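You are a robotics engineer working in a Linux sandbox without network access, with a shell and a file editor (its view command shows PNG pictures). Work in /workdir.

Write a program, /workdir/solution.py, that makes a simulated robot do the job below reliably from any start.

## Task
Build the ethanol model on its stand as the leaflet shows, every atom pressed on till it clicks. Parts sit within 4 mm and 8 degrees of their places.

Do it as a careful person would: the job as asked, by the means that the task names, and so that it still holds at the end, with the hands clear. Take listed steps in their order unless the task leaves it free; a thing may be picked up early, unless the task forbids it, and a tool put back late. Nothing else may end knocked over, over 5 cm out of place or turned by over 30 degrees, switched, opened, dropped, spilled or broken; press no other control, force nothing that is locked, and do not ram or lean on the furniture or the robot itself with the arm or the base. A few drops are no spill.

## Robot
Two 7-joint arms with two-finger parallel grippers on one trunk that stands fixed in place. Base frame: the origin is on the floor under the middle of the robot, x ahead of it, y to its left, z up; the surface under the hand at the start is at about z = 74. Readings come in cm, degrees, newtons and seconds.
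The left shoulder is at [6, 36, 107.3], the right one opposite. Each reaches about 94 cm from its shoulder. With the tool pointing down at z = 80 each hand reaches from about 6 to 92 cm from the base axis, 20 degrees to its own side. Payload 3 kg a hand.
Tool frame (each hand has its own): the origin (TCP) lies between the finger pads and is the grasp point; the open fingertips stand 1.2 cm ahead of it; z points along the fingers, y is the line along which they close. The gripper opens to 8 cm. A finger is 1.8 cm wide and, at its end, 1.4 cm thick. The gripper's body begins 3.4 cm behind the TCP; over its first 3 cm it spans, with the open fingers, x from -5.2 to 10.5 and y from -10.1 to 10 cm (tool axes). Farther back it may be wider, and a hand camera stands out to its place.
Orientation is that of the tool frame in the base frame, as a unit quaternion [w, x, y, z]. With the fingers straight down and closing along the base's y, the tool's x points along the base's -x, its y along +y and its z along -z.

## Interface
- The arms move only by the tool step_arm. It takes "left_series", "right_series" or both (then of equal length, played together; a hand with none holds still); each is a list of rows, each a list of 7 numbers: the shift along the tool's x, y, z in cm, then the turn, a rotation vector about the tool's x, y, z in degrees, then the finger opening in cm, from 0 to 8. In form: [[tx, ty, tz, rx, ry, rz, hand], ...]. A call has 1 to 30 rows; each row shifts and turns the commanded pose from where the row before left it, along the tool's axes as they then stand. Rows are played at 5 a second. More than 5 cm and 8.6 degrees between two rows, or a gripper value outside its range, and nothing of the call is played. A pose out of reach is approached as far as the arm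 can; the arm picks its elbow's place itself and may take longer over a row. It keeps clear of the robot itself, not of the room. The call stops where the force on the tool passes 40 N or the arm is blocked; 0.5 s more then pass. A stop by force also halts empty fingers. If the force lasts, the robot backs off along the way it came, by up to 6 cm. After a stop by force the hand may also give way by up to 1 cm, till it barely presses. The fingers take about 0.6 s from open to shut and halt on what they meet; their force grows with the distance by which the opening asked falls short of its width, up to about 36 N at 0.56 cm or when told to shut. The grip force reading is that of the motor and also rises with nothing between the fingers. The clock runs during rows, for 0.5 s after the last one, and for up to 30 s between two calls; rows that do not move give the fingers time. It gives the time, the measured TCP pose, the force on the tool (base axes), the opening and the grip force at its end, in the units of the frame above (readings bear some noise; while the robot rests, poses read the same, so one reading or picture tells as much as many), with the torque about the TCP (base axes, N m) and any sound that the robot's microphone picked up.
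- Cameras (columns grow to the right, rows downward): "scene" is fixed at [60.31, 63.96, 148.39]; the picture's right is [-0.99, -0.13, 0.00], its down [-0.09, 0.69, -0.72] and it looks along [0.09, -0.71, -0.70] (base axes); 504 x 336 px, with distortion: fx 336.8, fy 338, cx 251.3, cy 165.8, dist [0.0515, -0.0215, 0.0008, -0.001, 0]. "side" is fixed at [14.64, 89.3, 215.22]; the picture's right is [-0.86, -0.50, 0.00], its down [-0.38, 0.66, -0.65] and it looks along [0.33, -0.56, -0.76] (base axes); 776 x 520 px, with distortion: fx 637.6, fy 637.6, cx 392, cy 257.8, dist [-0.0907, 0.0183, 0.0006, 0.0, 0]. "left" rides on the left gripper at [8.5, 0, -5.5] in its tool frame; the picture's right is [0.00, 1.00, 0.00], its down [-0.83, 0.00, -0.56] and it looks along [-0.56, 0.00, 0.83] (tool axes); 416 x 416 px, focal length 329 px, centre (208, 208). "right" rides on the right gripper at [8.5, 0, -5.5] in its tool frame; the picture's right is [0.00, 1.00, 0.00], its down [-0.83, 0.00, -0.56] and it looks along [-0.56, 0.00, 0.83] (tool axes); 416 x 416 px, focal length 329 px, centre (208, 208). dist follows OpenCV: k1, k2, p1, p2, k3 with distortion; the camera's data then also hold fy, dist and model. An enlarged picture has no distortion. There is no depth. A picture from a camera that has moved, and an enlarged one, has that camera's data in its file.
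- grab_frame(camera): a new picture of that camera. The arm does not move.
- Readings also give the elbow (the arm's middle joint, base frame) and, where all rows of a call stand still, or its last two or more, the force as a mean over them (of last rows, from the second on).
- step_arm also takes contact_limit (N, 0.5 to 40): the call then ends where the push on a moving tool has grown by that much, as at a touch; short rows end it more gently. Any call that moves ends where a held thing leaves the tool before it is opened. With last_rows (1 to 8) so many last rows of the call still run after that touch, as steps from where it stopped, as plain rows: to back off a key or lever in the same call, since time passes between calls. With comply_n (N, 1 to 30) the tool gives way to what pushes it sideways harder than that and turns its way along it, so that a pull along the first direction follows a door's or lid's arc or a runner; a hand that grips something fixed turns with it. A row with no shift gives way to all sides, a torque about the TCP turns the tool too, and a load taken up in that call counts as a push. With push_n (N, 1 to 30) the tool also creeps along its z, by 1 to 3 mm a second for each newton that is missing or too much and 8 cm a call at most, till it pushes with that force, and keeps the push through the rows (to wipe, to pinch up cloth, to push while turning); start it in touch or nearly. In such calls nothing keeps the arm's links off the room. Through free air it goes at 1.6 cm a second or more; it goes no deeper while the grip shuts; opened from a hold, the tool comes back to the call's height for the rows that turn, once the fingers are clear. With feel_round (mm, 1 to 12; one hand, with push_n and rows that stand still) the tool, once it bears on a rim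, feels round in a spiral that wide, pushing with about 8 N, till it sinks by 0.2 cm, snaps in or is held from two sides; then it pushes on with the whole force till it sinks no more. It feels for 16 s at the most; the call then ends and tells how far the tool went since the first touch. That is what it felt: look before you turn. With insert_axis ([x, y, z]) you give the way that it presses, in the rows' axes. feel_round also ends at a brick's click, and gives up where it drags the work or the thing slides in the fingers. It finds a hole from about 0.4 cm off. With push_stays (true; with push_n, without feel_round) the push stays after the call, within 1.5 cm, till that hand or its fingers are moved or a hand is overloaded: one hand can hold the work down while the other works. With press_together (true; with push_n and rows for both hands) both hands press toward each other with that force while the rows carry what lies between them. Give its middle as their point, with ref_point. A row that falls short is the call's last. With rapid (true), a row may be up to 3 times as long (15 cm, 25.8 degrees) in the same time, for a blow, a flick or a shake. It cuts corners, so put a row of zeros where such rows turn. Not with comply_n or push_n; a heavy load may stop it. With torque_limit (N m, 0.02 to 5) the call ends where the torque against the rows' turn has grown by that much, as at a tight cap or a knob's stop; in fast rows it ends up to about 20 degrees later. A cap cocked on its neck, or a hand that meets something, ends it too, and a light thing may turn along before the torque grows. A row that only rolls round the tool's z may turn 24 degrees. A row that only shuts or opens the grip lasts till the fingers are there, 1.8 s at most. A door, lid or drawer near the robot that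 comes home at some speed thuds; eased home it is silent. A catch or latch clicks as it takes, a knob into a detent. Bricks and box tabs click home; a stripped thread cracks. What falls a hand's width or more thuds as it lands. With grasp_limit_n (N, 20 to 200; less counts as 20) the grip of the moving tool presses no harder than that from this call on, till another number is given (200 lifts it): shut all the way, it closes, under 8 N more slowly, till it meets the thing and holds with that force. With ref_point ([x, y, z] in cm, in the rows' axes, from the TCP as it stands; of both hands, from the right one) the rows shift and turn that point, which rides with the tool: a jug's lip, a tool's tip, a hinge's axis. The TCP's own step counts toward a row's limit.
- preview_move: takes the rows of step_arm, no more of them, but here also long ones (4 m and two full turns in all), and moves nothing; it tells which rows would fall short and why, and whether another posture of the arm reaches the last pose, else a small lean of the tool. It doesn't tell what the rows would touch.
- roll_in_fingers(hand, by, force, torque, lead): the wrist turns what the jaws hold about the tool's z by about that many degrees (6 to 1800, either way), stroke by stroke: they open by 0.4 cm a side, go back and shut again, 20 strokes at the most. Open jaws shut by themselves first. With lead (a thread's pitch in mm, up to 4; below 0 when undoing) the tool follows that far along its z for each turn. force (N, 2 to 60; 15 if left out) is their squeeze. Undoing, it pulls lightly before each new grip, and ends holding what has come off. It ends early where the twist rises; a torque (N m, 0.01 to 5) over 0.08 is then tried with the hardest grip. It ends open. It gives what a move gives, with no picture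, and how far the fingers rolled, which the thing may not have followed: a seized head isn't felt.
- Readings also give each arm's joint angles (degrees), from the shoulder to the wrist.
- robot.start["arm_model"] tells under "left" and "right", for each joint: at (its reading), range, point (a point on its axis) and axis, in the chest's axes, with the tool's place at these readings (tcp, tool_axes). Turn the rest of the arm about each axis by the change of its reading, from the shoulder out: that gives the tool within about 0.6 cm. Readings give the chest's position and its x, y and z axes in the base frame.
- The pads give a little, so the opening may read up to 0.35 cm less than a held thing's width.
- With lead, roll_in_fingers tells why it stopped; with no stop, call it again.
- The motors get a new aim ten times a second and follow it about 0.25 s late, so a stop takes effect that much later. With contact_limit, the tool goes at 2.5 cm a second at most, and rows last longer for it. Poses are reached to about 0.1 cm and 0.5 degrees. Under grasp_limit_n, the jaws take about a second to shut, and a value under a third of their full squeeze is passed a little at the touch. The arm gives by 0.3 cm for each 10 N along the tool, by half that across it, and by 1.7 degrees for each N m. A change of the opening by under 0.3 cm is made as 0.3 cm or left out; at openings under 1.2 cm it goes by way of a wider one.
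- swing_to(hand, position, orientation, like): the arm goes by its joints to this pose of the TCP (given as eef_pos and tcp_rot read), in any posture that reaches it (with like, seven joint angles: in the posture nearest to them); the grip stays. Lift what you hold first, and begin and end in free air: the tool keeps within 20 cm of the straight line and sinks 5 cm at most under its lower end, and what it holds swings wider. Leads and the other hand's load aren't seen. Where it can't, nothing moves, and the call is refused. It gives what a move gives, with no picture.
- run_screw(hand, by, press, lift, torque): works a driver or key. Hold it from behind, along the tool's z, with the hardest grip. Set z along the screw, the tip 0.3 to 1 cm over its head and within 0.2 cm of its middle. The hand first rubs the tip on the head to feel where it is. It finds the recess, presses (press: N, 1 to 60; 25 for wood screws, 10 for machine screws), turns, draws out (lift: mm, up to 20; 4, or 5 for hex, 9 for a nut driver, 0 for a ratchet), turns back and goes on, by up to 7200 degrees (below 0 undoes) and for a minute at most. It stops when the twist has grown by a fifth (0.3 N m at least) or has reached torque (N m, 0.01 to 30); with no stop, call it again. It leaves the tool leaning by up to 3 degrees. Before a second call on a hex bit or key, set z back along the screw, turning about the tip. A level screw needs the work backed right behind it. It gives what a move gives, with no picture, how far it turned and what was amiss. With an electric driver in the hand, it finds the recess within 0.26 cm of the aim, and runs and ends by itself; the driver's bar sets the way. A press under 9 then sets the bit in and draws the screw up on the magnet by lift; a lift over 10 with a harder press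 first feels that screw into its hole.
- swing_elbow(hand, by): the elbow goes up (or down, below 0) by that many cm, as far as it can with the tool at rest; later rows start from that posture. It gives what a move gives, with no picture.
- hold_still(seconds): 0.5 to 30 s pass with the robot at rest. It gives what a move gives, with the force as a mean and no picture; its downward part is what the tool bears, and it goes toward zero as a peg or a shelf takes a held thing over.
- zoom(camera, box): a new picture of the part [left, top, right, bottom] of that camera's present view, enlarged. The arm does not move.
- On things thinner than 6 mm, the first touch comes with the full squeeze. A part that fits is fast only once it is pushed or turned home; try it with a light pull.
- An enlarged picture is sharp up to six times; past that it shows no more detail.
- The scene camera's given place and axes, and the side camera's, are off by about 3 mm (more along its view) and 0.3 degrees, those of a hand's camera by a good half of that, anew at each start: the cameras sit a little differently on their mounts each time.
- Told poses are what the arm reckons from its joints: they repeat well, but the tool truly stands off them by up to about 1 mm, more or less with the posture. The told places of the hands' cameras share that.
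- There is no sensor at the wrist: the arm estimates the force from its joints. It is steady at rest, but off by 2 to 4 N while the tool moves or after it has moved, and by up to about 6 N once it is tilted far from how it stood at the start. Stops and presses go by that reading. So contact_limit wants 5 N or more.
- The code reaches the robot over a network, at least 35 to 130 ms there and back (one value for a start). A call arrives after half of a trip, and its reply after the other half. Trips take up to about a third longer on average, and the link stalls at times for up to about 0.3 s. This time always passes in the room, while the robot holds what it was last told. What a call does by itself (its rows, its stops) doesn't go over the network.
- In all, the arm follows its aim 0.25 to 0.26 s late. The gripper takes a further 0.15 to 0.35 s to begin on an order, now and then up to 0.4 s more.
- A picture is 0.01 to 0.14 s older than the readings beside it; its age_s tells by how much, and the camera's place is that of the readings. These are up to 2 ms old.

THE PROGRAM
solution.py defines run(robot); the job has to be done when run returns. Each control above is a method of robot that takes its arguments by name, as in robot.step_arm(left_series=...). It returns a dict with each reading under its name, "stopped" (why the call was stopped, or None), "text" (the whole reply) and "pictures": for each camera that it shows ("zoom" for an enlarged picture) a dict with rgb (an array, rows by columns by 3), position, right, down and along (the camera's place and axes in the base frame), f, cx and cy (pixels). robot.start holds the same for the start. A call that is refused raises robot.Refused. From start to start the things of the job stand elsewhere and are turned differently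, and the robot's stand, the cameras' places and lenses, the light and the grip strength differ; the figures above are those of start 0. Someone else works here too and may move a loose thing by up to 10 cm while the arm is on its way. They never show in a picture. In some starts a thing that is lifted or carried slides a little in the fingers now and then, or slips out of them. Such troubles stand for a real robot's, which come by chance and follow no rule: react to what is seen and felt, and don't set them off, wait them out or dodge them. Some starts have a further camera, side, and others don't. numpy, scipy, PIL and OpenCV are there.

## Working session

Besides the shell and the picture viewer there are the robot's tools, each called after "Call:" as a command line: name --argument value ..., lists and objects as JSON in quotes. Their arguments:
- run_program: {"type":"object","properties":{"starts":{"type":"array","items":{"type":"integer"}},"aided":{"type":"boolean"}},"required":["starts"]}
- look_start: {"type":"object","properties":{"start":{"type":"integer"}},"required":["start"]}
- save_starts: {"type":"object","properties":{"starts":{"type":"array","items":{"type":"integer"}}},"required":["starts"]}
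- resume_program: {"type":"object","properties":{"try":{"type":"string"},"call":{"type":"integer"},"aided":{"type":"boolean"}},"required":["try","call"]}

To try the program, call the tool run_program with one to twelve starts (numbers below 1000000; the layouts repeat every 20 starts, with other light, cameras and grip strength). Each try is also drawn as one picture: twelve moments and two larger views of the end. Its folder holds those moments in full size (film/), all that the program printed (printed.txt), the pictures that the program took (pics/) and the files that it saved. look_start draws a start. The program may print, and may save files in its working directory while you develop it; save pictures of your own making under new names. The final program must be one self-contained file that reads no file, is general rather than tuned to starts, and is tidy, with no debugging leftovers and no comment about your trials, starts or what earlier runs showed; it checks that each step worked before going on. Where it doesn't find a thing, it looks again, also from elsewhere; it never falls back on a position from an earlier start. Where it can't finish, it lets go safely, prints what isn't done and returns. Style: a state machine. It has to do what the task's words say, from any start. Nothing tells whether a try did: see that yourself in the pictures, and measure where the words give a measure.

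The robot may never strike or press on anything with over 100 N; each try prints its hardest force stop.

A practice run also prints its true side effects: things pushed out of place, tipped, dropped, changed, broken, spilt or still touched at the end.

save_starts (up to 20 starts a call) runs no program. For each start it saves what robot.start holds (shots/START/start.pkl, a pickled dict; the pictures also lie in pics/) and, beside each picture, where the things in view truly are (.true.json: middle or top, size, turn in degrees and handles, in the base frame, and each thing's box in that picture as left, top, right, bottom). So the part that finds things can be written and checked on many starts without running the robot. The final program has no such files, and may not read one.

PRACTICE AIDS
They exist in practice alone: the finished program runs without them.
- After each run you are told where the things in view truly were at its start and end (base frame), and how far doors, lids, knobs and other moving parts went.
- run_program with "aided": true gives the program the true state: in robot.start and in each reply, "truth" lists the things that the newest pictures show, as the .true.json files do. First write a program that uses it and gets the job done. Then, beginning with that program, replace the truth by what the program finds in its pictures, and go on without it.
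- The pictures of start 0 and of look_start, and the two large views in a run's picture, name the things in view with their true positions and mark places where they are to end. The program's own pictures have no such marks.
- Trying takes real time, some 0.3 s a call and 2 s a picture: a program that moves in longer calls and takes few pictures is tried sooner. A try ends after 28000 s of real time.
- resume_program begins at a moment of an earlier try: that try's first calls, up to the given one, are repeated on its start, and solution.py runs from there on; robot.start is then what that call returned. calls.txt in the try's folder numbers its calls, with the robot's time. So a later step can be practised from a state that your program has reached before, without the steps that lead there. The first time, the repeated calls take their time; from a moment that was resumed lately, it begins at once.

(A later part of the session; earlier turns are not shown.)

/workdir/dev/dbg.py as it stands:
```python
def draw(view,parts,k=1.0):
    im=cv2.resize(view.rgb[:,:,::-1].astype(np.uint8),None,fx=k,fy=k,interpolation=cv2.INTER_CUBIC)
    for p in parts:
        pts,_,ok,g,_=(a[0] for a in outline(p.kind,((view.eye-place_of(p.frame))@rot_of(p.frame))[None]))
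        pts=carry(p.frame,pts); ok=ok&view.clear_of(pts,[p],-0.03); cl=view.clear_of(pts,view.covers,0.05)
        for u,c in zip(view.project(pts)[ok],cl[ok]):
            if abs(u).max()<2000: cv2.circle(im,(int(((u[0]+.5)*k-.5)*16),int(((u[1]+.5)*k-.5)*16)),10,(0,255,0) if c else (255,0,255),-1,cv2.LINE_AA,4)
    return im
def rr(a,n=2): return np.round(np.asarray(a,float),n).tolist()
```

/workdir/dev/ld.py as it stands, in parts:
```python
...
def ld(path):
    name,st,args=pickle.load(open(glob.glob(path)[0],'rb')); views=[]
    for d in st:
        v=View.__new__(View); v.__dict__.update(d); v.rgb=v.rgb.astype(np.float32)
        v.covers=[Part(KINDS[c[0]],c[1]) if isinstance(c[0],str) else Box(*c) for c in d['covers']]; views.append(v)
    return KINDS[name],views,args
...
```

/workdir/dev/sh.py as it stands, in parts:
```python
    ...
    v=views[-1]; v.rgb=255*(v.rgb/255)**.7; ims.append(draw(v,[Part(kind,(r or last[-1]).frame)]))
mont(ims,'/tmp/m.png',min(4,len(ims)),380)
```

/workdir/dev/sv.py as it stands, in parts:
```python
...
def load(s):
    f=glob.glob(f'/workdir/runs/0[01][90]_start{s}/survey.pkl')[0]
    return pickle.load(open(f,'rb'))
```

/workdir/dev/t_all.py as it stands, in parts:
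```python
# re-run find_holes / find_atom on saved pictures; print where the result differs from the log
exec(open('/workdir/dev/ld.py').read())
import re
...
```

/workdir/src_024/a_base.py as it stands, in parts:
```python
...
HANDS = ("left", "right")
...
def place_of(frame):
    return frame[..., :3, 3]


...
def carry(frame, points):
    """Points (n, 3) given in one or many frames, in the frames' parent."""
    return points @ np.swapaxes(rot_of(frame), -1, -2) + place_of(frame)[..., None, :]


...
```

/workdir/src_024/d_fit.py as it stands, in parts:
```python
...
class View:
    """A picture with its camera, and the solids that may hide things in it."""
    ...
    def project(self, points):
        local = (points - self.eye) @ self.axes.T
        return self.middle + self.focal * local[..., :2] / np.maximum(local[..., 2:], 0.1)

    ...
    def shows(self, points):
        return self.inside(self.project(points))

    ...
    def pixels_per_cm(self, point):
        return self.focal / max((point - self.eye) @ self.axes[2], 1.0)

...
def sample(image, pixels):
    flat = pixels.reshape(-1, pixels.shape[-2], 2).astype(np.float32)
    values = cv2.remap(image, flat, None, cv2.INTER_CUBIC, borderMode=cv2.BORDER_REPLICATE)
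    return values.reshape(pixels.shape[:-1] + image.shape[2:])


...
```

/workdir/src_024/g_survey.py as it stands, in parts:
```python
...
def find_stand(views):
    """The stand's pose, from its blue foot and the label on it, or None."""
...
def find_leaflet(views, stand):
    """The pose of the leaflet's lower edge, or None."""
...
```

```bash
cd /workdir; ls runs/024_start52 runs/024_start52/film; ls runs/024_start52/pics | head -12; ls runs/024_start52/pics | wc -l; head -12 runs/024_start52/calls.txt | cut -c1-200; ls shots | tr '\n' ' '; ls shots/1 shots/1/pics; cat shots/1/pics/*scene.true.json | head -c 900
```

```text
runs/024_start52:
calls.txt
film
film.png
pics
printed.txt
solution.py

runs/024_start52/film:
00_0s.png
01_23s.png
02_70s.png
03_99s.png
04_128s.png
05_161s.png
06_212s.png
07_266s.png
08_339s.png
09_420s.png
10_562s.png
11_678s.png
000_left.json
000_left.png
000_right.json
000_right.png
000_scene.json
000_scene.png
000_side.json
000_side.png
003_left.json
003_left.png
004_right.json
004_right.png
262
1 2.2 s swing_to
2 4.3 s swing_to
3 4.4 s grab_frame
4 4.9 s grab_frame
5 5.3 s grab_frame
6 5.4 s grab_frame
7 5.9 s zoom
8 6.0 s zoom
9 6.2 s grab_frame
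10 6.3 s grab_frame
11 8.0 s zoom
12 8.2 s zoom
0 1 10 11 12 13 14 15 16 17 18 19 2 3 4 5 6 7 8 9 shots/1:
pics
start.pkl

shots/1/pics:
000_left.json
000_left.png
000_left.true.json
000_right.json
000_right.png
000_right.true.json
000_scene.json
000_scene.png
000_scene.true.json
000_side.json
000_side.png
000_side.true.json
{"time_s": 0.0, "things": [{"name": "plain carbon atom", "centre": [41.3, -45.4, 78.0], "size": [4.2, 4.2, 4.1], "yaw": -68.0, "tilt": 0, "foot_top_z": [76.0, 80.1], "box": [331, 144, 347, 159]}, {"name": "pegged carbon atom", "centre": [35.0, -59.2, 75.6], "size": [4.2, 4.2, 7.9], "yaw": 51.0, "tilt": 73, "foot_top_z": [71.6, 79.6], "box": [381, 141, 397, 160]}, {"name": "oxygen atom", "centre": [50.9, -46.0, 77.0], "size": [4.0, 4.0, 7.4], "yaw": -68.0, "tilt": 90, "foot_top_z": [75.0, 79.0], "box": [304, 127, 329, 142]}, {"name": "hydrogen atom", "centre": [52.3, 20.6, 76.4], "size": [2.8, 2.8, 5.4], "yaw": -116.0, "tilt": 90, "foot_top_z": [75.0, 77.8], "box": [86, 246, 100, 269]}, {"name": "hydrogen atom", "centre": [49.6, 15.0, 76.4], "size": [2.8, 2.8, 5.4], "yaw": -116.0, "tilt": 90, "foot_top_z": [75.0, 77.8], "box": [115, 242, 128, 264]}, {"name": "hydrogen atom", "centre": [46
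```

```bash
cd /workdir; cat > /tmp/lf.py <<'EOF'
exec(open('/workdir/dev/ld.py').read())
import json
ims=[]
for d in sorted(glob.glob('/workdir/runs/024_start*')):
    vs=[]
    for f in sorted(glob.glob(d+'/pics/*.json')):
        n=int(f.split('/')[-1][:3]); cam=f.split('_')[-1][:-5]
        if cam in HANDS and n in (5,6,9,10):
            j=json.load(open(f)); j['rgb']=cv2.imread(f[:-4]+'png')[:,:,::-1]; vs.append(View(j))
    st=find_stand(vs[:2]); lf=find_leaflet(vs[2:] or vs,st)
    if lf is None: print(d,'none'); continue
    u,v=np.meshgrid(np.linspace(21,-21,420),np.linspace(1,0,296))
    pts=carry(lf,np.stack([13.4*v,u,0.2+26.3*v],-1).reshape(-1,3)).reshape(296,420,3)
    best=max(vs,key=lambda w:w.shows(pts).mean()+.001*w.pixels_per_cm(place_of(lf)))
    im=np.clip(sample(best.rgb,best.project(pts)),0,255); im=255*im/np.percentile(im,95)
    im=np.clip(im[:,:,::-1],0,255).astype(np.uint8).copy(); cv2.putText(im,d[-2:],(5,20),0,.7,(0,0,255),2); ims.append(im)
while len(ims)%3: ims.append(0*ims[0])
cv2.imwrite('/tmp/m.png',np.vstack([np.hstack(ims[i:i+3]) for i in range(0,len(ims),3)]))
EOF
cat runs/024_start52/pics/005_*.json | head -c 500; echo; python3 /tmp/lf.py; grep -n "" runs/024_start52/calls.txt | tail -60 | cut -d: -f2 | tr '\n' ';' | cut -c1-1800
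```

```text
{"position": [23.94, 29.93, 128.04], "right": [0.6648, 0.747, -0.0], "down": [0.6017, -0.5354, 0.5927], "along": [0.4427, -0.3941, -0.8054], "f": 328.8, "cx": 208.0, "cy": 208.0, "age_s": 0.123}
316 553.5 s step_arm;317 556.1 s step_arm;318 557.9 s step_arm;319 559.7 s step_arm;320 561.5 s step_arm;321 562.9 s step_arm;322 563.0 s zoom;323 566.9 s swing_to;324 568.5 s step_arm;325 570.9 s swing_to;326 571.0 s grab_frame;327 571.1 s grab_frame;328 575.1 s swing_to;329 577.5 s swing_to;330 591.9 s step_arm;331 593.8 s swing_to;332 595.8 s swing_to;333 595.9 s zoom;334 598.9 s step_arm;335 599.0 s zoom;336 600.9 s step_arm;337 602.5 s step_arm;338 605.5 s swing_to;339 607.6 s swing_to;340 609.8 s step_arm;341 612.1 s swing_to;342 612.4 s grab_frame;343 612.5 s grab_frame;344 614.2 s zoom;345 617.2 s swing_to;346 619.5 s swing_to;347 633.9 s step_arm;348 635.9 s swing_to;349 638.7 s swing_to;350 638.8 s zoom;351 642.5 s step_arm;352 642.6 s zoom;353 645.1 s step_arm;354 645.9 s step_arm;355 647.3 s step_arm;356 649.1 s step_arm;357 649.3 s zoom;358 651.9 s swing_to;359 653.8 s swing_to;360 655.6 s swing_to;361 655.7 s zoom;362 657.5 s step_arm;363 657.5 s zoom;364 658.2 s zoom;365 659.2 s step_arm;366 661.8 s step_arm;367 663.6 s step_arm;368 665.4 s step_arm;369 667.1 s step_arm;370 668.5 s step_arm;371 668.5 s zoom;372 670.8 s swing_to;373 673.7 s swing_to;374 675.3 s step_arm;375 677.7 s swing_to;
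```

View /tmp/m.png

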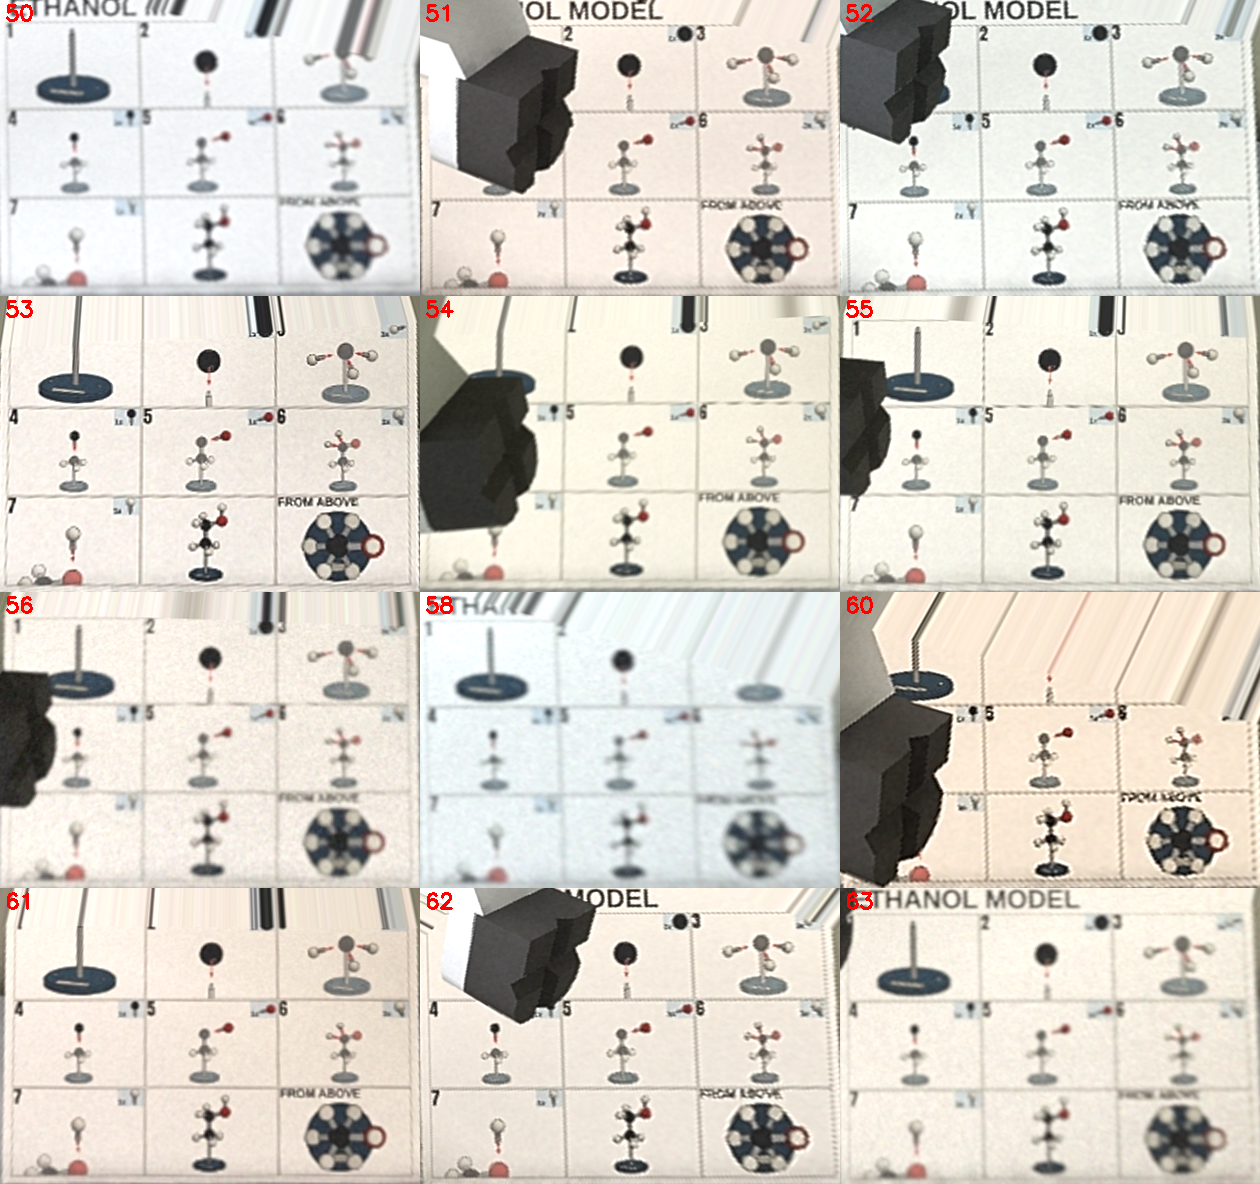

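```bash
cd /workdir; python3 - <<'EOF'
import cv2,glob,numpy as np,json
def im(p):
    i=cv2.resize(cv2.imread(p),(300,300)); cv2.putText(i,p.split('start')[1].replace('/pics','')[:-4],(3,16),0,.5,(0,0,255),1); return i
a=[im(glob.glob(f'runs/024_start52/pics/{n}_*.png')[0]) for n in (333,335,344,350)]
L=[l.split() for l in open('runs/024_start53/calls.txt')]
print(' '.join(f'{l[0]}:{l[3][:2]}' for l in L[135:215]))
cv2.imwrite('/tmp/m.png',np.hstack(a))
EOF
```

```text
Traceback (most recent call last):
  File "<stdin>", line 4, in <module>
IndexError: list index out of range
```

View /tmp/m.png

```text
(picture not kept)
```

View /workdir/runs/024_start53/film.png

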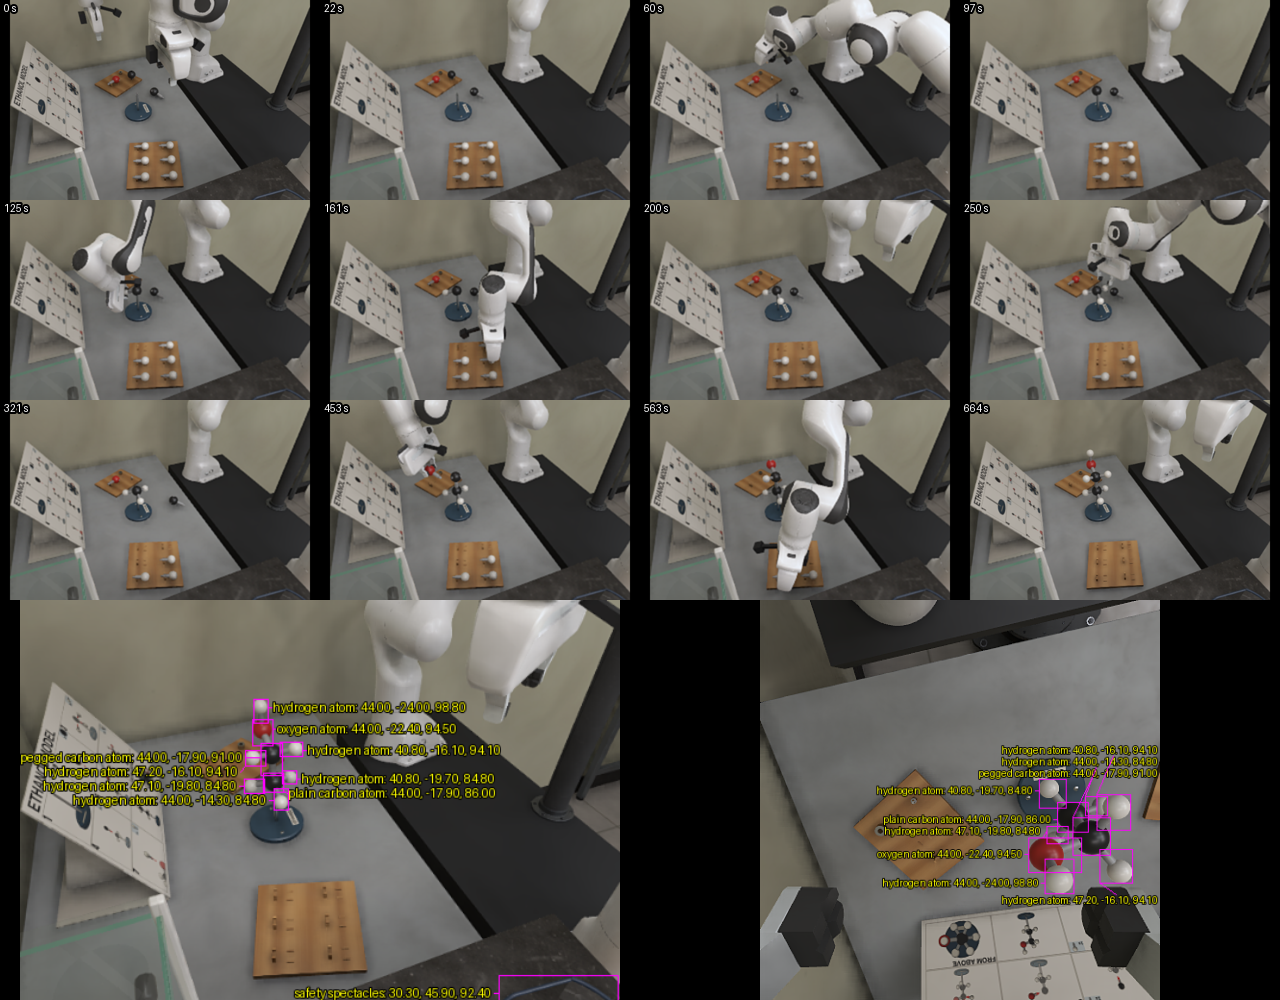

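```bash
cd /workdir; ls runs/024_start52/pics/*.png | sed 's/.*pics.//;s/.png//' | tail -22 | tr '\n' ' '; python3 - <<'EOF'
import cv2,glob,numpy as np,json
def im(p):
    i=cv2.resize(cv2.imread(p),(300,300)); cv2.putText(i,p.split('start')[1].replace('/pics','')[:-4],(3,16),0,.5,(0,0,255),1); return i
P=sorted(glob.glob('runs/024_start52/pics/*.png'))
a=[im(p) for p in (P[-12],P[-11],P[-8],P[-7])]
for p in (P[-12],P[-11],P[-8],P[-7],P[-6]): print(p[-14:],json.load(open(p[:-3]+'json'))['position'])
cv2.imwrite('/tmp/m2.png',np.hstack(a))
EOF
```

```text
338_right 345_zoom 347_zoom 351_zoom 354_zoom 356_zoom 357_zoom 365_zoom 369_left 370_right 377_zoom 379_zoom 386_left 387_right 388_zoom 395_zoom 397_zoom 402_zoom 406_zoom 408_zoom 409_zoom 417_zoom s/377_zoom.png [45.03, 29.79, 90.55]
s/379_zoom.png [47.49, 30.44, 87.28]
s/388_zoom.png [24.0, 29.93, 128.05]
s/395_zoom.png [54.3, 23.43, 86.24]
s/397_zoom.png [53.47, 24.09, 81.9]
```

View /tmp/m2.png

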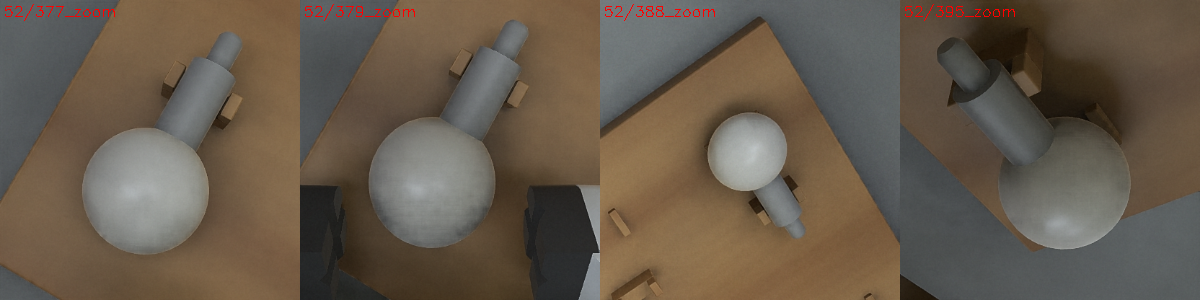

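```bash
cd /workdir; cmp solution.py runs/024_start52/solution.py && echo same; df -h /workdir | tail -1
```

```text
same
/dev/vda        252G  7.6G   74G  10% /
```

Call:
run_program --starts '[64,65,66,67,68,69,77,79,74,72,81,80]'

```text
start 64: the program ran to its end; ended at 694 s after 413 calls; force stops 0; side effects: none; picture: runs/025_start64/film.png
truly, at the start (base frame, cm): plain carbon atom middle [53.2, -27.8, 78.0], turned -87.0 degrees; pegged carbon atom middle [47.7, -45.6, 75.6], turned -88.0 degrees; oxygen atom middle [62.1, -31.5, 77.0], turned -87.0 degrees; hydrogen atom middle [47.4, 21.0, 76.4], turned -82.0 degrees; hydrogen atom middle [48.3, 14.8, 76.4], turned -82.0 degrees; hydrogen atom middle [49.1, 8.7, 76.4], turned -82.0 degrees; hydrogen atom middle [56.5, 22.3, 76.4], turned -82.0 degrees; hydrogen atom middle [57.4, 16.1, 76.4], turned -82.0 degrees; hydrogen atom middle [58.2, 10.0, 76.4], turned -82.0 degrees; large atom board middle [58.9, -31.7, 75.5], turned -87.0 degrees; hydrogen atom board middle [52.9, 15.5, 75.2], turned -82.0 degrees; lab balance side door middle [83.5, 44.9, 109.2], slid to 0.0 (shut 0.0, open 10.8); lab balance tare button middle [71.6, 49.0, 96.1], slid to -0.0 (shut 0.0, open 0.2); 20 g calibration weight middle [58.0, 50.0, 91.6], turned -90.0 degrees; weight tray middle [58.0, 52.0, 90.7], turned -90.0 degrees; 50 g calibration weight middle [58.0, 53.2, 92.0], turned -90.0 degrees
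truly, at the end (base frame, cm): plain carbon atom middle [54.0, -7.9, 86.0], turned -90.0 degrees; pegged carbon atom middle [54.0, -7.9, 91.0], turned -90.0 degrees; oxygen atom middle [54.0, -12.4, 94.5], turned -88.0 degrees; hydrogen atom middle [50.8, -6.1, 94.1], turned -120.0 degrees; hydrogen atom middle [50.8, -9.7, 84.8], turned -83.0 degrees; hydrogen atom middle [57.2, -9.7, 84.8], turned 60.0 degrees; hydrogen atom middle [54.0, -14.0, 98.8], turned -160.0 degrees; hydrogen atom middle [57.2, -6.1, 94.1], turned 117.0 degrees; hydrogen atom middle [54.0, -4.2, 84.8], turned 180.0 degrees; safety spectacles middle [40.2, 55.9, 92.4], turned -100.0 degrees
truly, parts that move: lab balance side door slides from 0 (shut) to 108 (open) mm: 0 at the start, 0 to 0 on the way, 0 at the end; lab balance tare button slides from 0 (shut) to 2 (open) mm: -0 at the start, -0 to -0 on the way, -0 at the end
The ethanol model is built.

start 65: the program ran to its end; ended at 719 s after 430 calls; force stops 0; side effects: none; picture: runs/025_start65/film.png
truly, at the start (base frame, cm): plain carbon atom middle [40.3, -31.0, 78.0], turned -70.0 degrees; pegged carbon atom middle [32.5, -37.2, 75.6], turned -122.0 degrees; oxygen atom middle [49.9, -32.0, 77.0], turned -70.0 degrees; hydrogen atom middle [32.0, 11.7, 76.4], turned -56.0 degrees; hydrogen atom middle [35.4, 6.6, 76.4], turned -56.0 degrees; hydrogen atom middle [38.9, 1.4, 76.4], turned -56.0 degrees; hydrogen atom middle [39.6, 16.8, 76.4], turned -56.0 degrees; hydrogen atom middle [43.1, 11.7, 76.4], turned -56.0 degrees; hydrogen atom middle [46.5, 6.5, 76.4], turned -56.0 degrees; large atom board middle [46.9, -33.1, 75.5], turned -70.0 degrees; hydrogen atom board middle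 [39.3, 9.2, 75.2], turned -56.0 degrees; leaflet middle [71.0, 2.3, 87.3], turned -81.0 degrees
truly, at the end (base frame, cm): plain carbon atom middle [44.0, -7.9, 86.0], turned 150.0 degrees; pegged carbon atom middle [44.0, -7.9, 91.0], turned -89.0 degrees; oxygen atom middle [44.1, -12.4, 94.5], turned -86.0 degrees; hydrogen atom middle [40.8, -6.1, 94.1], turned -119.0 degrees; hydrogen atom middle [40.8, -9.7, 84.8], turned -53.0 degrees; hydrogen atom middle [47.2, -9.7, 84.8], turned 63.0 degrees; hydrogen atom middle [44.0, -14.0, 98.8], turned -150.0 degrees; hydrogen atom middle [47.1, -6.0, 94.1], turned 99.0 degrees; hydrogen atom middle [44.0, -4.2, 84.8], turned 173.0 degrees; safety spectacles middle [30.2, 55.9, 92.4], turned -100.0 degrees
Step 5: the pegged carbon is no longer where it was.
The ethanol model is built.

start 66: the program ran to its end; ended at 776 s after 430 calls; force stops 0; side effects: none; picture: runs/025_start66/film.png
truly, at the start (base frame, cm): plain carbon atom middle [38.3, -33.9, 78.0], turned -72.0 degrees; pegged carbon atom middle [60.1, -22.5, 75.6], turned -133.0 degrees; oxygen atom middle [47.8, -35.3, 77.0], turned -72.0 degrees; hydrogen atom middle [48.1, 22.2, 76.4], turned -78.0 degrees; hydrogen atom middle [49.4, 16.2, 76.4], turned -78.0 degrees; hydrogen atom middle [50.7, 10.1, 76.4], turned -78.0 degrees; hydrogen atom middle [57.1, 24.2, 76.4], turned -78.0 degrees; hydrogen atom middle [58.4, 18.1, 76.4], turned -78.0 degrees; hydrogen atom middle [59.7, 12.1, 76.4], turned -78.0 degrees; lab balance side door middle [78.5, 39.9, 109.2], slid to 0.0 (shut 0.0, open 10.8); lab balance tare button middle [66.6, 44.0, 96.1], slid to -0.0 (shut 0.0, open 0.2); hydrogen atom board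 middle [54.0, 17.2, 75.2], turned -78.0 degrees; weight tray middle [53.0, 47.0, 90.7], turned -90.0 degrees; large atom board middle [44.8, -36.3, 75.5], turned -72.0 degrees; lab balance middle [76.0, 50.0, 105.5], turned -90.0 degrees; leaflet middle [80.7, -14.7, 87.3], turned -81.0 degrees
truly, at the end (base frame, cm): plain carbon atom middle [49.0, -12.9, 86.0], turned -90.0 degrees; pegged carbon atom middle [49.0, -12.9, 91.0], turned -91.0 degrees; oxygen atom middle [49.0, -17.4, 94.5], turned -91.0 degrees; hydrogen atom middle [45.9, -11.0, 94.1], turned -117.0 degrees; hydrogen atom middle [45.8, -14.7, 84.8], turned -57.0 degrees; hydrogen atom middle [52.2, -14.7, 84.8], turned 60.0 degrees; hydrogen atom middle [48.9, -19.0, 98.8], turned -149.0 degrees; hydrogen atom middle [52.2, -11.1, 94.1], turned 116.0 degrees; hydrogen atom middle [49.0, -9.2, 84.8], turned 177.0 degrees; safety spectacles middle [35.2, 50.9, 92.4], turned -100.0 degrees; 20 g calibration weight middle [53.0, 45.0, 91.6], turned -90.0 degrees
truly, parts that move: lab balance side door slides from 0 (shut) to 108 (open) mm: 0 at the start, 0 to 0 on the way, 0 at the end; lab balance tare button slides from 0 (shut) to 2 (open) mm: -0 at the start, -0 to -0 on the way, -0 at the end
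The ethanol model is built.

start 67: the program ran to its end; ended at 694 s after 424 calls; force stops 0; side effects: none; picture: runs/025_start67/film.png
truly, at the start (base frame, cm): plain carbon atom middle [52.8, -36.5, 78.0], turned -92.0 degrees; pegged carbon atom middle [47.5, -23.8, 75.6], turned 167.0 degrees; oxygen atom middle [61.4, -41.0, 77.0], turned -92.0 degrees; hydrogen atom middle [46.1, 11.5, 76.4], turned -62.0 degrees; hydrogen atom middle [49.0, 6.0, 76.4], turned -62.0 degrees; hydrogen atom middle [51.9, 0.5, 76.4], turned -62.0 degrees; hydrogen atom middle [54.2, 15.8, 76.4], turned -62.0 degrees; hydrogen atom middle [57.1, 10.3, 76.4], turned -62.0 degrees; hydrogen atom middle [60.0, 4.8, 76.4], turned -62.0 degrees; hydrogen atom board middle [53.1, 8.2, 75.2], turned -62.0 degrees; 20 g calibration weight middle [53.0, 45.0, 91.6], turned -90.0 degrees; lab balance tare button middle [66.6, 44.0, 96.1], slid to -0.0 (shut 0.0, open 0.2); large atom board middle [58.2, -40.9, 75.5], turned -92.0 degrees; lab balance side door middle [78.5, 39.9, 109.2], slid to 0.0 (shut 0.0, open 10.8); weight tray middle [53.0, 47.0, 90.7], turned -90.0 degrees; 50 g calibration weight middle [53.0, 48.2, 92.0], turned -90.0 degrees
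truly, at the end (base frame, cm): plain carbon atom middle [49.0, -12.9, 86.0], turned -90.0 degrees; pegged carbon atom middle [49.0, -12.9, 91.0], turned -90.0 degrees; oxygen atom middle [49.0, -17.4, 94.5], turned -88.0 degrees; hydrogen atom middle [45.8, -11.1, 94.1], turned -116.0 degrees; hydrogen atom middle [49.0, -9.2, 84.8], turned 173.0 degrees; hydrogen atom middle [52.2, -14.7, 84.8], turned 63.0 degrees; hydrogen atom middle [49.0, -19.0, 98.8], turned -159.0 degrees; hydrogen atom middle [52.2, -11.1, 94.1], turned 117.0 degrees; hydrogen atom middle [45.8, -14.7, 84.8], turned -57.0 degrees; safety spectacles middle [35.2, 50.9, 92.4], turned -100.0 degrees; 20 g calibration weight middle [53.0, 45.0, 91.6], turned -90.0 degrees
truly, parts that move: lab balance tare button slides from 0 (shut) to 2 (open) mm: -0 at the start, -0 to -0 on the way, -0 at the end; lab balance side door slides from 0 (shut) to 108 (open) mm: 0 at the start, 0 to 0 on the way, 0 at the end
The ethanol model is built.

start 68: the program ran to its end; ended at 635 s after 355 calls; force stops 0; side effects: none; picture: runs/025_start68/film.png
truly, at the start (base frame, cm): plain carbon atom middle [34.0, -35.0, 78.0], turned -103.0 degrees; pegged carbon atom middle [56.7, -31.6, 75.6], turned -37.0 degrees; oxygen atom middle [41.4, -41.1, 77.0], turned -103.0 degrees; hydrogen atom middle [39.0, 14.6, 76.4], turned -57.0 degrees; hydrogen atom middle [42.4, 9.4, 76.4], turned -57.0 degrees; hydrogen atom middle [45.7, 4.2, 76.4], turned -57.0 degrees; hydrogen atom middle [46.8, 19.6, 76.4], turned -57.0 degrees; hydrogen atom middle [50.1, 14.4, 76.4], turned -57.0 degrees; hydrogen atom middle [53.4, 9.1, 76.4], turned -57.0 degrees; lab balance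 side door middle [73.5, 34.8, 109.2], slid to 0.0 (shut 0.0, open 10.8); lab balance middle [71.0, 45.0, 105.5], turned -90.0 degrees; 20 g calibration weight middle [48.0, 40.0, 91.6], turned -90.0 degrees; weight tray middle [48.0, 42.0, 90.7], turned -90.0 degrees; 50 g calibration weight middle [48.0, 43.2, 92.0], turned -90.0 degrees; hydrogen atom board middle [46.3, 11.9, 75.2], turned -57.0 degrees; leaflet middle [74.9, -9.8, 87.3], turned -93.0 degrees
truly, at the end (base frame, cm): plain carbon atom middle [44.0, -17.9, 86.0], turned -90.0 degrees; pegged carbon atom middle [44.0, -17.9, 91.0], turned -90.0 degrees; oxygen atom middle [44.0, -22.4, 94.5], turned -90.0 degrees; hydrogen atom middle [40.8, -16.1, 94.1], turned -117.0 degrees; hydrogen atom middle [44.0, -14.3, 84.8], turned 173.0 degrees; hydrogen atom middle [47.2, -19.7, 84.8], turned 67.0 degrees; hydrogen atom middle [44.0, -24.0, 98.8], turned -149.0 degrees; hydrogen atom middle [47.2, -16.1, 94.1], turned 92.0 degrees; hydrogen atom middle [40.8, -19.7, 84.8], turned -60.0 degrees; safety spectacles middle [30.3, 45.9, 92.4], turned -100.0 degrees; 20 g calibration weight middle [48.0, 40.0, 91.6], turned -90.0 degrees; 50 g calibration weight middle [48.0, 43.2, 92.0], turned -90.0 degrees; weight tray middle [48.0, 42.0, 90.7], turned -90.0 degrees; 100 g calibration weight middle [48.0, 47.2, 92.3], turned -90.0 degrees
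truly, parts that move: lab balance side door slides from 0 (shut) to 108 (open) mm: 0 at the start, 0 to 0 on the way, 0 at the end
The ethanol model is built.

start 69: the program ran to its end; ended at 656 s after 371 calls; force stops 0; side effects: none; picture: runs/025_start69/film.png
truly, at the start (base frame, cm): plain carbon atom middle [52.7, -35.9, 78.0], turned -112.0 degrees; pegged carbon atom middle [52.7, -22.2, 75.6], turned -17.0 degrees; oxygen atom middle [59.1, -43.1, 77.0], turned -112.0 degrees; hydrogen atom middle [46.2, 20.5, 76.4], turned -68.0 degrees; hydrogen atom middle [48.4, 14.7, 76.4], turned -68.0 degrees; hydrogen atom middle [50.7, 9.0, 76.4], turned -68.0 degrees; hydrogen atom middle [54.7, 23.9, 76.4], turned -68.0 degrees; hydrogen atom middle [57.0, 18.1, 76.4], turned -68.0 degrees; hydrogen atom middle [59.3, 12.3, 76.4], turned -68.0 degrees; lab balance side door middle [78.5, 39.8, 109.2], slid to 0.0 (shut 0.0, open 10.8); lab balance tare button middle [66.7, 44.0, 96.1], slid to -0.0 (shut 0.0, open 0.2); hydrogen atom board middle [52.8, 16.4, 75.2], turned -68.0 degrees; 20 g calibration weight middle [53.0, 45.0, 91.6], turned -90.0 degrees; weight tray middle [53.0, 47.0, 90.7], turned -90.0 degrees; 50 g calibration weight middle [53.0, 48.2, 92.0], turned -90.0 degrees; large atom board middle [56.2, -41.9, 75.5], turned -112.0 degrees
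truly, at the end (base frame, cm): plain carbon atom middle [49.0, -12.9, 86.0], turned -91.0 degrees; pegged carbon atom middle [49.0, -12.9, 91.0], turned -90.0 degrees; oxygen atom middle [49.0, -17.4, 94.5], turned -90.0 degrees; hydrogen atom middle [45.8, -11.1, 94.1], turned -117.0 degrees; hydrogen atom middle [45.8, -14.7, 84.8], turned -58.0 degrees; hydrogen atom middle [52.1, -14.8, 84.8], turned 63.0 degrees; hydrogen atom middle [49.0, -19.0, 98.8], turned -149.0 degrees; hydrogen atom middle [52.2, -11.1, 94.1], turned 117.0 degrees; hydrogen atom middle [49.0, -9.3, 84.8], turned 176.0 degrees; safety spectacles middle [35.3, 50.9, 92.4], turned -100.0 degrees; 20 g calibration weight middle [53.0, 45.0, 91.6], turned -90.0 degrees
truly, parts that move: lab balance side door slides from 0 (shut) to 108 (open) mm: 0 at the start, 0 to 0 on the way, 0 at the end; lab balance tare button slides from 0 (shut) to 2 (open) mm: -0 at the start, -0 to -0 on the way, -0 at the end
The ethanol model is built.

start 77: the program ran to its end; ended at 708 s after 418 calls; force stops 0; side effects: none; picture: runs/025_start77/film.png
truly, at the start (base frame, cm): plain carbon atom middle [63.7, -34.4, 78.0], turned -69.0 degrees; pegged carbon atom middle [70.2, -31.5, 76.6], turned -100.0 degrees; oxygen atom middle [73.3, -35.2, 77.0], turned -69.0 degrees; hydrogen atom middle [66.5, 16.3, 76.4], turned -102.0 degrees; hydrogen atom middle [65.1, 10.3, 76.4], turned -102.0 degrees; hydrogen atom middle [63.8, 4.2, 76.4], turned -102.0 degrees; hydrogen atom middle [75.4, 14.4, 76.4], turned -102.0 degrees; hydrogen atom middle [74.1, 8.3, 76.4], turned -102.0 degrees; hydrogen atom middle [72.8, 2.2, 76.4], turned -102.0 degrees; hydrogen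 atom board middle [69.7, 9.3, 75.2], turned -102.0 degrees; large atom board middle [70.3, -36.4, 75.5], turned -69.0 degrees; 20 g calibration weight middle [68.0, 50.0, 91.6], turned -90.0 degrees
truly, at the end (base frame, cm): plain carbon atom middle [64.0, -7.9, 86.0], turned 31.0 degrees; pegged carbon atom middle [64.0, -7.9, 91.0], turned -90.0 degrees; oxygen atom middle [64.0, -12.4, 94.5], turned -89.0 degrees; hydrogen atom middle [60.8, -6.1, 94.1], turned -119.0 degrees; hydrogen atom middle [60.9, -9.8, 84.8], turned -57.0 degrees; hydrogen atom middle [67.2, -9.7, 84.8], turned 54.0 degrees; hydrogen atom middle [64.0, -14.0, 98.8], turned -149.0 degrees; hydrogen atom middle [67.2, -6.1, 94.1], turned 113.0 degrees; hydrogen atom middle [64.0, -4.3, 84.8], turned -176.0 degrees; safety spectacles middle [50.3, 55.9, 92.4], turned -100.0 degrees
truly, parts that move: lab balance side door slides from 0 (shut) to 108 (open) mm: 0 at the start, 0 to 0 on the way, 0 at the end; lab balance tare button slides from 0 (shut) to 2 (open) mm: -0 at the start, -0 to -0 on the way, -0 at the end
The ethanol model is built.

start 79: the program ran to its end; ended at 666 s after 379 calls; force stops 0; side effects: none; picture: runs/025_start79/film.png
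truly, at the start (base frame, cm): plain carbon atom middle [59.5, -19.4, 78.0], turned -118.0 degrees; pegged carbon atom middle [72.3, -27.1, 76.2], turned -97.0 degrees; oxygen atom middle [65.2, -27.2, 77.0], turned -117.0 degrees; hydrogen atom middle [56.5, 25.5, 76.4], turned -82.0 degrees; hydrogen atom middle [57.4, 19.4, 76.4], turned -82.0 degrees; hydrogen atom middle [58.3, 13.2, 76.4], turned -82.0 degrees; hydrogen atom middle [65.6, 26.9, 76.4], turned -82.0 degrees; hydrogen atom middle [66.5, 20.7, 76.4], turned -82.0 degrees; hydrogen atom middle [67.4, 14.6, 76.4], turned -82.0 degrees; large atom board middle [62.4, -25.7, 75.5], turned -118.0 degrees; 20 g calibration weight middle [68.0, 50.0, 91.6], turned -90.0 degrees; weight tray middle [68.0, 52.0, 90.7], turned -90.0 degrees; 50 g calibration weight middle [68.0, 53.2, 92.0], turned -90.0 degrees; hydrogen atom board middle [62.0, 20.1, 75.2], turned -82.0 degrees; safety spectacles middle [50.3, 55.9, 92.4], turned -100.0 degrees; lab balance tare button middle [81.7, 49.0, 96.1], slid to -0.0 (shut 0.0, open 0.2)
truly, at the end (base frame, cm): plain carbon atom middle [64.0, -7.9, 86.0], turned 151.0 degrees; pegged carbon atom middle [64.0, -7.9, 91.0], turned -89.0 degrees; oxygen atom middle [64.1, -12.4, 94.5], turned -90.0 degrees; hydrogen atom middle [60.8, -6.1, 94.1], turned -120.0 degrees; hydrogen atom middle [60.9, -9.8, 84.8], turned -59.0 degrees; hydrogen atom middle [67.2, -9.7, 84.8], turned 54.0 degrees; hydrogen atom middle [64.1, -14.0, 98.8], turned -161.0 degrees; hydrogen atom middle [67.1, -6.1, 94.1], turned 113.0 degrees; hydrogen atom middle [63.9, -4.3, 84.8], turned -176.0 degrees; safety spectacles middle [50.3, 55.9, 92.4], turned -100.0 degrees
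truly, parts that move: lab balance tare button slides from 0 (shut) to 2 (open) mm: -0 at the start, -0 to -0 on the way, -0 at the end; lab balance side door slides from 0 (shut) to 108 (open) mm: 0 at the start, 0 to 0 on the way, 0 at the end
The ethanol model is built.

start 74: the program ran to its end; ended at 646 s after 359 calls; force stops 0; side effects: none; picture: runs/025_start74/film.png
truly, at the start (base frame, cm): plain carbon atom middle [33.3, -24.8, 78.0], turned -116.0 degrees; pegged carbon atom middle [22.8, -39.6, 75.6], turned -116.0 degrees; oxygen atom middle [39.3, -32.3, 77.0], turned -116.0 degrees; hydrogen atom middle [49.2, 19.0, 76.4], turned -124.0 degrees; hydrogen atom middle [45.8, 13.8, 76.4], turned -124.0 degrees; hydrogen atom middle [42.3, 8.7, 76.4], turned -124.0 degrees; hydrogen atom middle [56.9, 13.9, 76.4], turned -124.0 degrees; hydrogen atom middle [53.4, 8.7, 76.4], turned -124.0 degrees; hydrogen atom middle [50.0, 3.6, 76.4], turned -124.0 degrees; lab balance tare button middle [61.7, 39.0, 96.1], slid to -0.0 (shut 0.0, open 0.2); lab balance side door middle [73.5, 34.8, 109.2], slid to 0.0 (shut 0.0, open 10.8); weight tray middle [48.0, 42.0, 90.7], turned -90.0 degrees; hydrogen atom board middle [49.7, 11.2, 75.2], turned -124.0 degrees; lab balance middle [71.0, 45.0, 105.5], turned -90.0 degrees; large atom board middle [36.5, -30.9, 75.5], turned -116.0 degrees; leaflet middle [75.0, -12.8, 87.3], turned -93.0 degrees
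truly, at the end (base frame, cm): plain carbon atom middle [44.0, -17.9, 86.0], turned 150.0 degrees; pegged carbon atom middle [44.0, -17.9, 91.0], turned -89.0 degrees; oxygen atom middle [44.0, -22.4, 94.5], turned -86.0 degrees; hydrogen atom middle [44.0, -24.0, 98.8], turned -159.0 degrees; hydrogen atom middle [47.1, -16.1, 94.1], turned 93.0 degrees; hydrogen atom middle [44.0, -14.3, 84.8], turned 173.0 degrees; hydrogen atom middle [40.8, -16.1, 94.1], turned -116.0 degrees; hydrogen atom middle [40.8, -19.7, 84.8], turned -60.0 degrees; hydrogen atom middle [47.2, -19.7, 84.8], turned 59.0 degrees; safety spectacles middle [30.3, 45.9, 92.4], turned -100.0 degrees; weight tray middle [48.0, 42.0, 90.7], turned -90.0 degrees
truly, parts that move: lab balance tare button slides from 0 (shut) to 2 (open) mm: -0 at the start, -0 to -0 on the way, -0 at the end; lab balance side door slides from 0 (shut) to 108 (open) mm: 0 at the start, 0 to 0 on the way, 0 at the end
Step 5: no loose pegged carbon is in sight.
The ethanol model is built.

start 72: the program ran to its end; ended at 645 s after 357 calls; force stops 0; side effects: none; picture: runs/025_start72/film.png
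truly, at the start (base frame, cm): plain carbon atom middle [52.9, -25.4, 78.0], turned -100.0 degrees; pegged carbon atom middle [37.3, -20.5, 75.6], turned -10.0 degrees; oxygen atom middle [60.7, -31.1, 77.0], turned -100.0 degrees; hydrogen atom middle [47.2, 30.2, 76.4], turned -96.0 degrees; hydrogen atom middle [46.6, 24.0, 76.4], turned -96.0 degrees; hydrogen atom middle [46.0, 17.8, 76.4], turned -96.0 degrees; hydrogen atom middle [56.4, 29.2, 76.4], turned -96.0 degrees; hydrogen atom middle [55.7, 23.0, 76.4], turned -96.0 degrees; hydrogen atom middle [55.1, 16.9, 76.4], turned -96.0 degrees; weight tray middle [53.0, 52.0, 90.7], turned -90.0 degrees; hydrogen atom board middle [51.2, 23.5, 75.2], turned -96.0 degrees; large atom board middle [57.6, -30.5, 75.5], turned -100.0 degrees; safety spectacles middle [35.3, 55.9, 92.4], turned -100.0 degrees; balance pan middle [78.7, 55.0, 99.3], turned -90.0 degrees; leaflet middle [82.4, -1.2, 87.3], turned -92.0 degrees; lab balance middle [76.0, 55.0, 105.5], turned -90.0 degrees
truly, at the end (base frame, cm): plain carbon atom middle [49.0, -7.9, 86.0], turned 150.0 degrees; pegged carbon atom middle [49.0, -7.9, 91.0], turned -90.0 degrees; oxygen atom middle [49.0, -12.4, 94.5], turned -88.0 degrees; hydrogen atom middle [48.9, -14.0, 98.8], turned -122.0 degrees; hydrogen atom middle [52.2, -6.1, 94.1], turned 117.0 degrees; hydrogen atom middle [49.0, -4.3, 84.8], turned 176.0 degrees; hydrogen atom middle [45.8, -6.1, 94.1], turned -111.0 degrees; hydrogen atom middle [45.8, -9.7, 84.8], turned -57.0 degrees; hydrogen atom middle [52.1, -9.8, 84.8], turned 59.0 degrees; safety spectacles middle [35.3, 55.9, 92.4], turned -100.0 degrees
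truly, parts that move: dishes drawer slides from 0 (shut) to 380 (open) mm: 0 at the start, 0 to 0 on the way, 0 at the end
The ethanol model is built.

start 81: the program ran to its end; ended at 824 s after 467 calls; force stops 0; side effects: none; picture: runs/025_start81/film.png
truly, at the start (base frame, cm): plain carbon atom middle [41.3, -45.4, 78.0], turned -68.0 degrees; pegged carbon atom middle [35.0, -59.2, 75.6], turned 51.0 degrees; oxygen atom middle [50.9, -46.0, 77.0], turned -68.0 degrees; hydrogen atom middle [52.3, 20.6, 76.4], turned -116.0 degrees; hydrogen atom middle [49.6, 15.0, 76.4], turned -116.0 degrees; hydrogen atom middle [46.9, 9.5, 76.4], turned -116.0 degrees; hydrogen atom middle [60.6, 16.6, 76.4], turned -116.0 degrees; hydrogen atom middle [57.9, 11.0, 76.4], turned -116.0 degrees; hydrogen atom middle [55.2, 5.4, 76.4], turned -116.0 degrees; lab balance side door middle [78.5, 34.9, 109.2], slid to 0.0 (shut 0.0, open 10.8); weight tray middle [53.0, 42.0, 90.7], turned -90.0 degrees; hydrogen atom board middle [53.8, 13.0, 75.2], turned -116.0 degrees; large atom board middle [48.0, -47.2, 75.5], turned -68.0 degrees; safety spectacles middle [35.2, 45.9, 92.4], turned -100.0 degrees; leaflet middle [77.2, -25.9, 87.3], turned -85.0 degrees; lab balance middle [76.0, 45.0, 105.5], turned -90.0 degrees
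truly, at the end (base frame, cm): plain carbon atom middle [49.0, -17.9, 86.0], turned 30.0 degrees; pegged carbon atom middle [49.0, -17.9, 91.0], turned -91.0 degrees; oxygen atom middle [49.0, -22.4, 94.5], turned -89.0 degrees; hydrogen atom middle [48.9, -24.0, 98.8], turned -157.0 degrees; hydrogen atom middle [52.2, -16.1, 94.1], turned 104.0 degrees; hydrogen atom middle [49.0, -14.2, 84.8], turned 173.0 degrees; hydrogen atom middle [45.9, -16.1, 94.1], turned -121.0 degrees; hydrogen atom middle [45.8, -19.7, 84.8], turned -60.0 degrees; hydrogen atom middle [52.2, -19.7, 84.8], turned 64.0 degrees; safety spectacles middle [35.2, 45.9, 92.4], turned -100.0 degrees; weight tray middle [53.0, 42.0, 90.7], turned -90.0 degrees
truly, parts that move: lab balance side door slides from 0 (shut) to 108 (open) mm: 0 at the start, 0 to 0 on the way, 0 at the end; dishes drawer slides from 0 (shut) to 380 (open) mm: 0 at the start, 0 to 0 on the way, 0 at the end
Step 1: the plain carbon is not in the fingers.
Step 1: the plain carbon is not in the fingers.
The ethanol model is built.

start 80: the program ran to its end; ended at 683 s after 404 calls; force stops 0; side effects: none; picture: runs/025_start80/film.png
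truly, at the start (base frame, cm): plain carbon atom middle [74.6, -28.4, 78.0], turned -125.0 degrees; pegged carbon atom middle [83.0, -14.0, 75.6], turned -19.0 degrees; oxygen atom middle [79.2, -36.8, 77.0], turned -125.0 degrees; hydrogen atom middle [72.4, 30.1, 76.4], turned -115.0 degrees; hydrogen atom middle [69.8, 24.5, 76.4], turned -115.0 degrees; hydrogen atom middle [67.1, 18.9, 76.4], turned -115.0 degrees; hydrogen atom middle [80.7, 26.2, 76.4], turned -115.0 degrees; hydrogen atom middle [78.1, 20.6, 76.4], turned -115.0 degrees; hydrogen atom middle [75.5, 15.0, 76.4], turned -115.0 degrees; safety spectacles middle [60.3, 55.9, 92.4], turned -100.0 degrees; 20 g calibration weight middle [78.0, 50.0, 91.6], turned -90.0 degrees; weight tray middle [78.0, 52.0, 90.7], turned -90.0 degrees; 50 g calibration weight middle [78.0, 53.2, 92.0], turned -90.0 degrees; hydrogen atom board middle [74.0, 22.5, 75.2], turned -115.0 degrees; 100 g calibration weight middle [78.0, 57.2, 92.3], turned -90.0 degrees; large atom board middle [76.6, -35.0, 75.5], turned -125.0 degrees
truly, at the end (base frame, cm): plain carbon atom middle [74.0, -7.9, 86.0], turned -90.0 degrees; pegged carbon atom middle [74.0, -7.9, 91.0], turned -90.0 degrees; oxygen atom middle [74.0, -12.4, 94.5], turned -88.0 degrees; hydrogen atom middle [74.0, -14.0, 98.8], turned -175.0 degrees; hydrogen atom middle [77.2, -6.1, 94.1], turned 109.0 degrees; hydrogen atom middle [77.2, -9.7, 84.8], turned 38.0 degrees; hydrogen atom middle [70.8, -6.1, 94.1], turned -116.0 degrees; hydrogen atom middle [70.8, -9.8, 84.8], turned -63.0 degrees; hydrogen atom middle [74.0, -4.3, 84.8], turned -177.0 degrees; safety spectacles middle [60.3, 55.9, 92.4], turned -100.0 degrees
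truly, parts that move: lab balance tare button slides from 0 (shut) to 2 (open) mm: -0 at the start, -0 to -0 on the way, -0 at the end; lab balance side door slides from 0 (shut) to 108 (open) mm: 0 at the start, 0 to 0 on the way, 0 at the end
The ethanol model is built.
```

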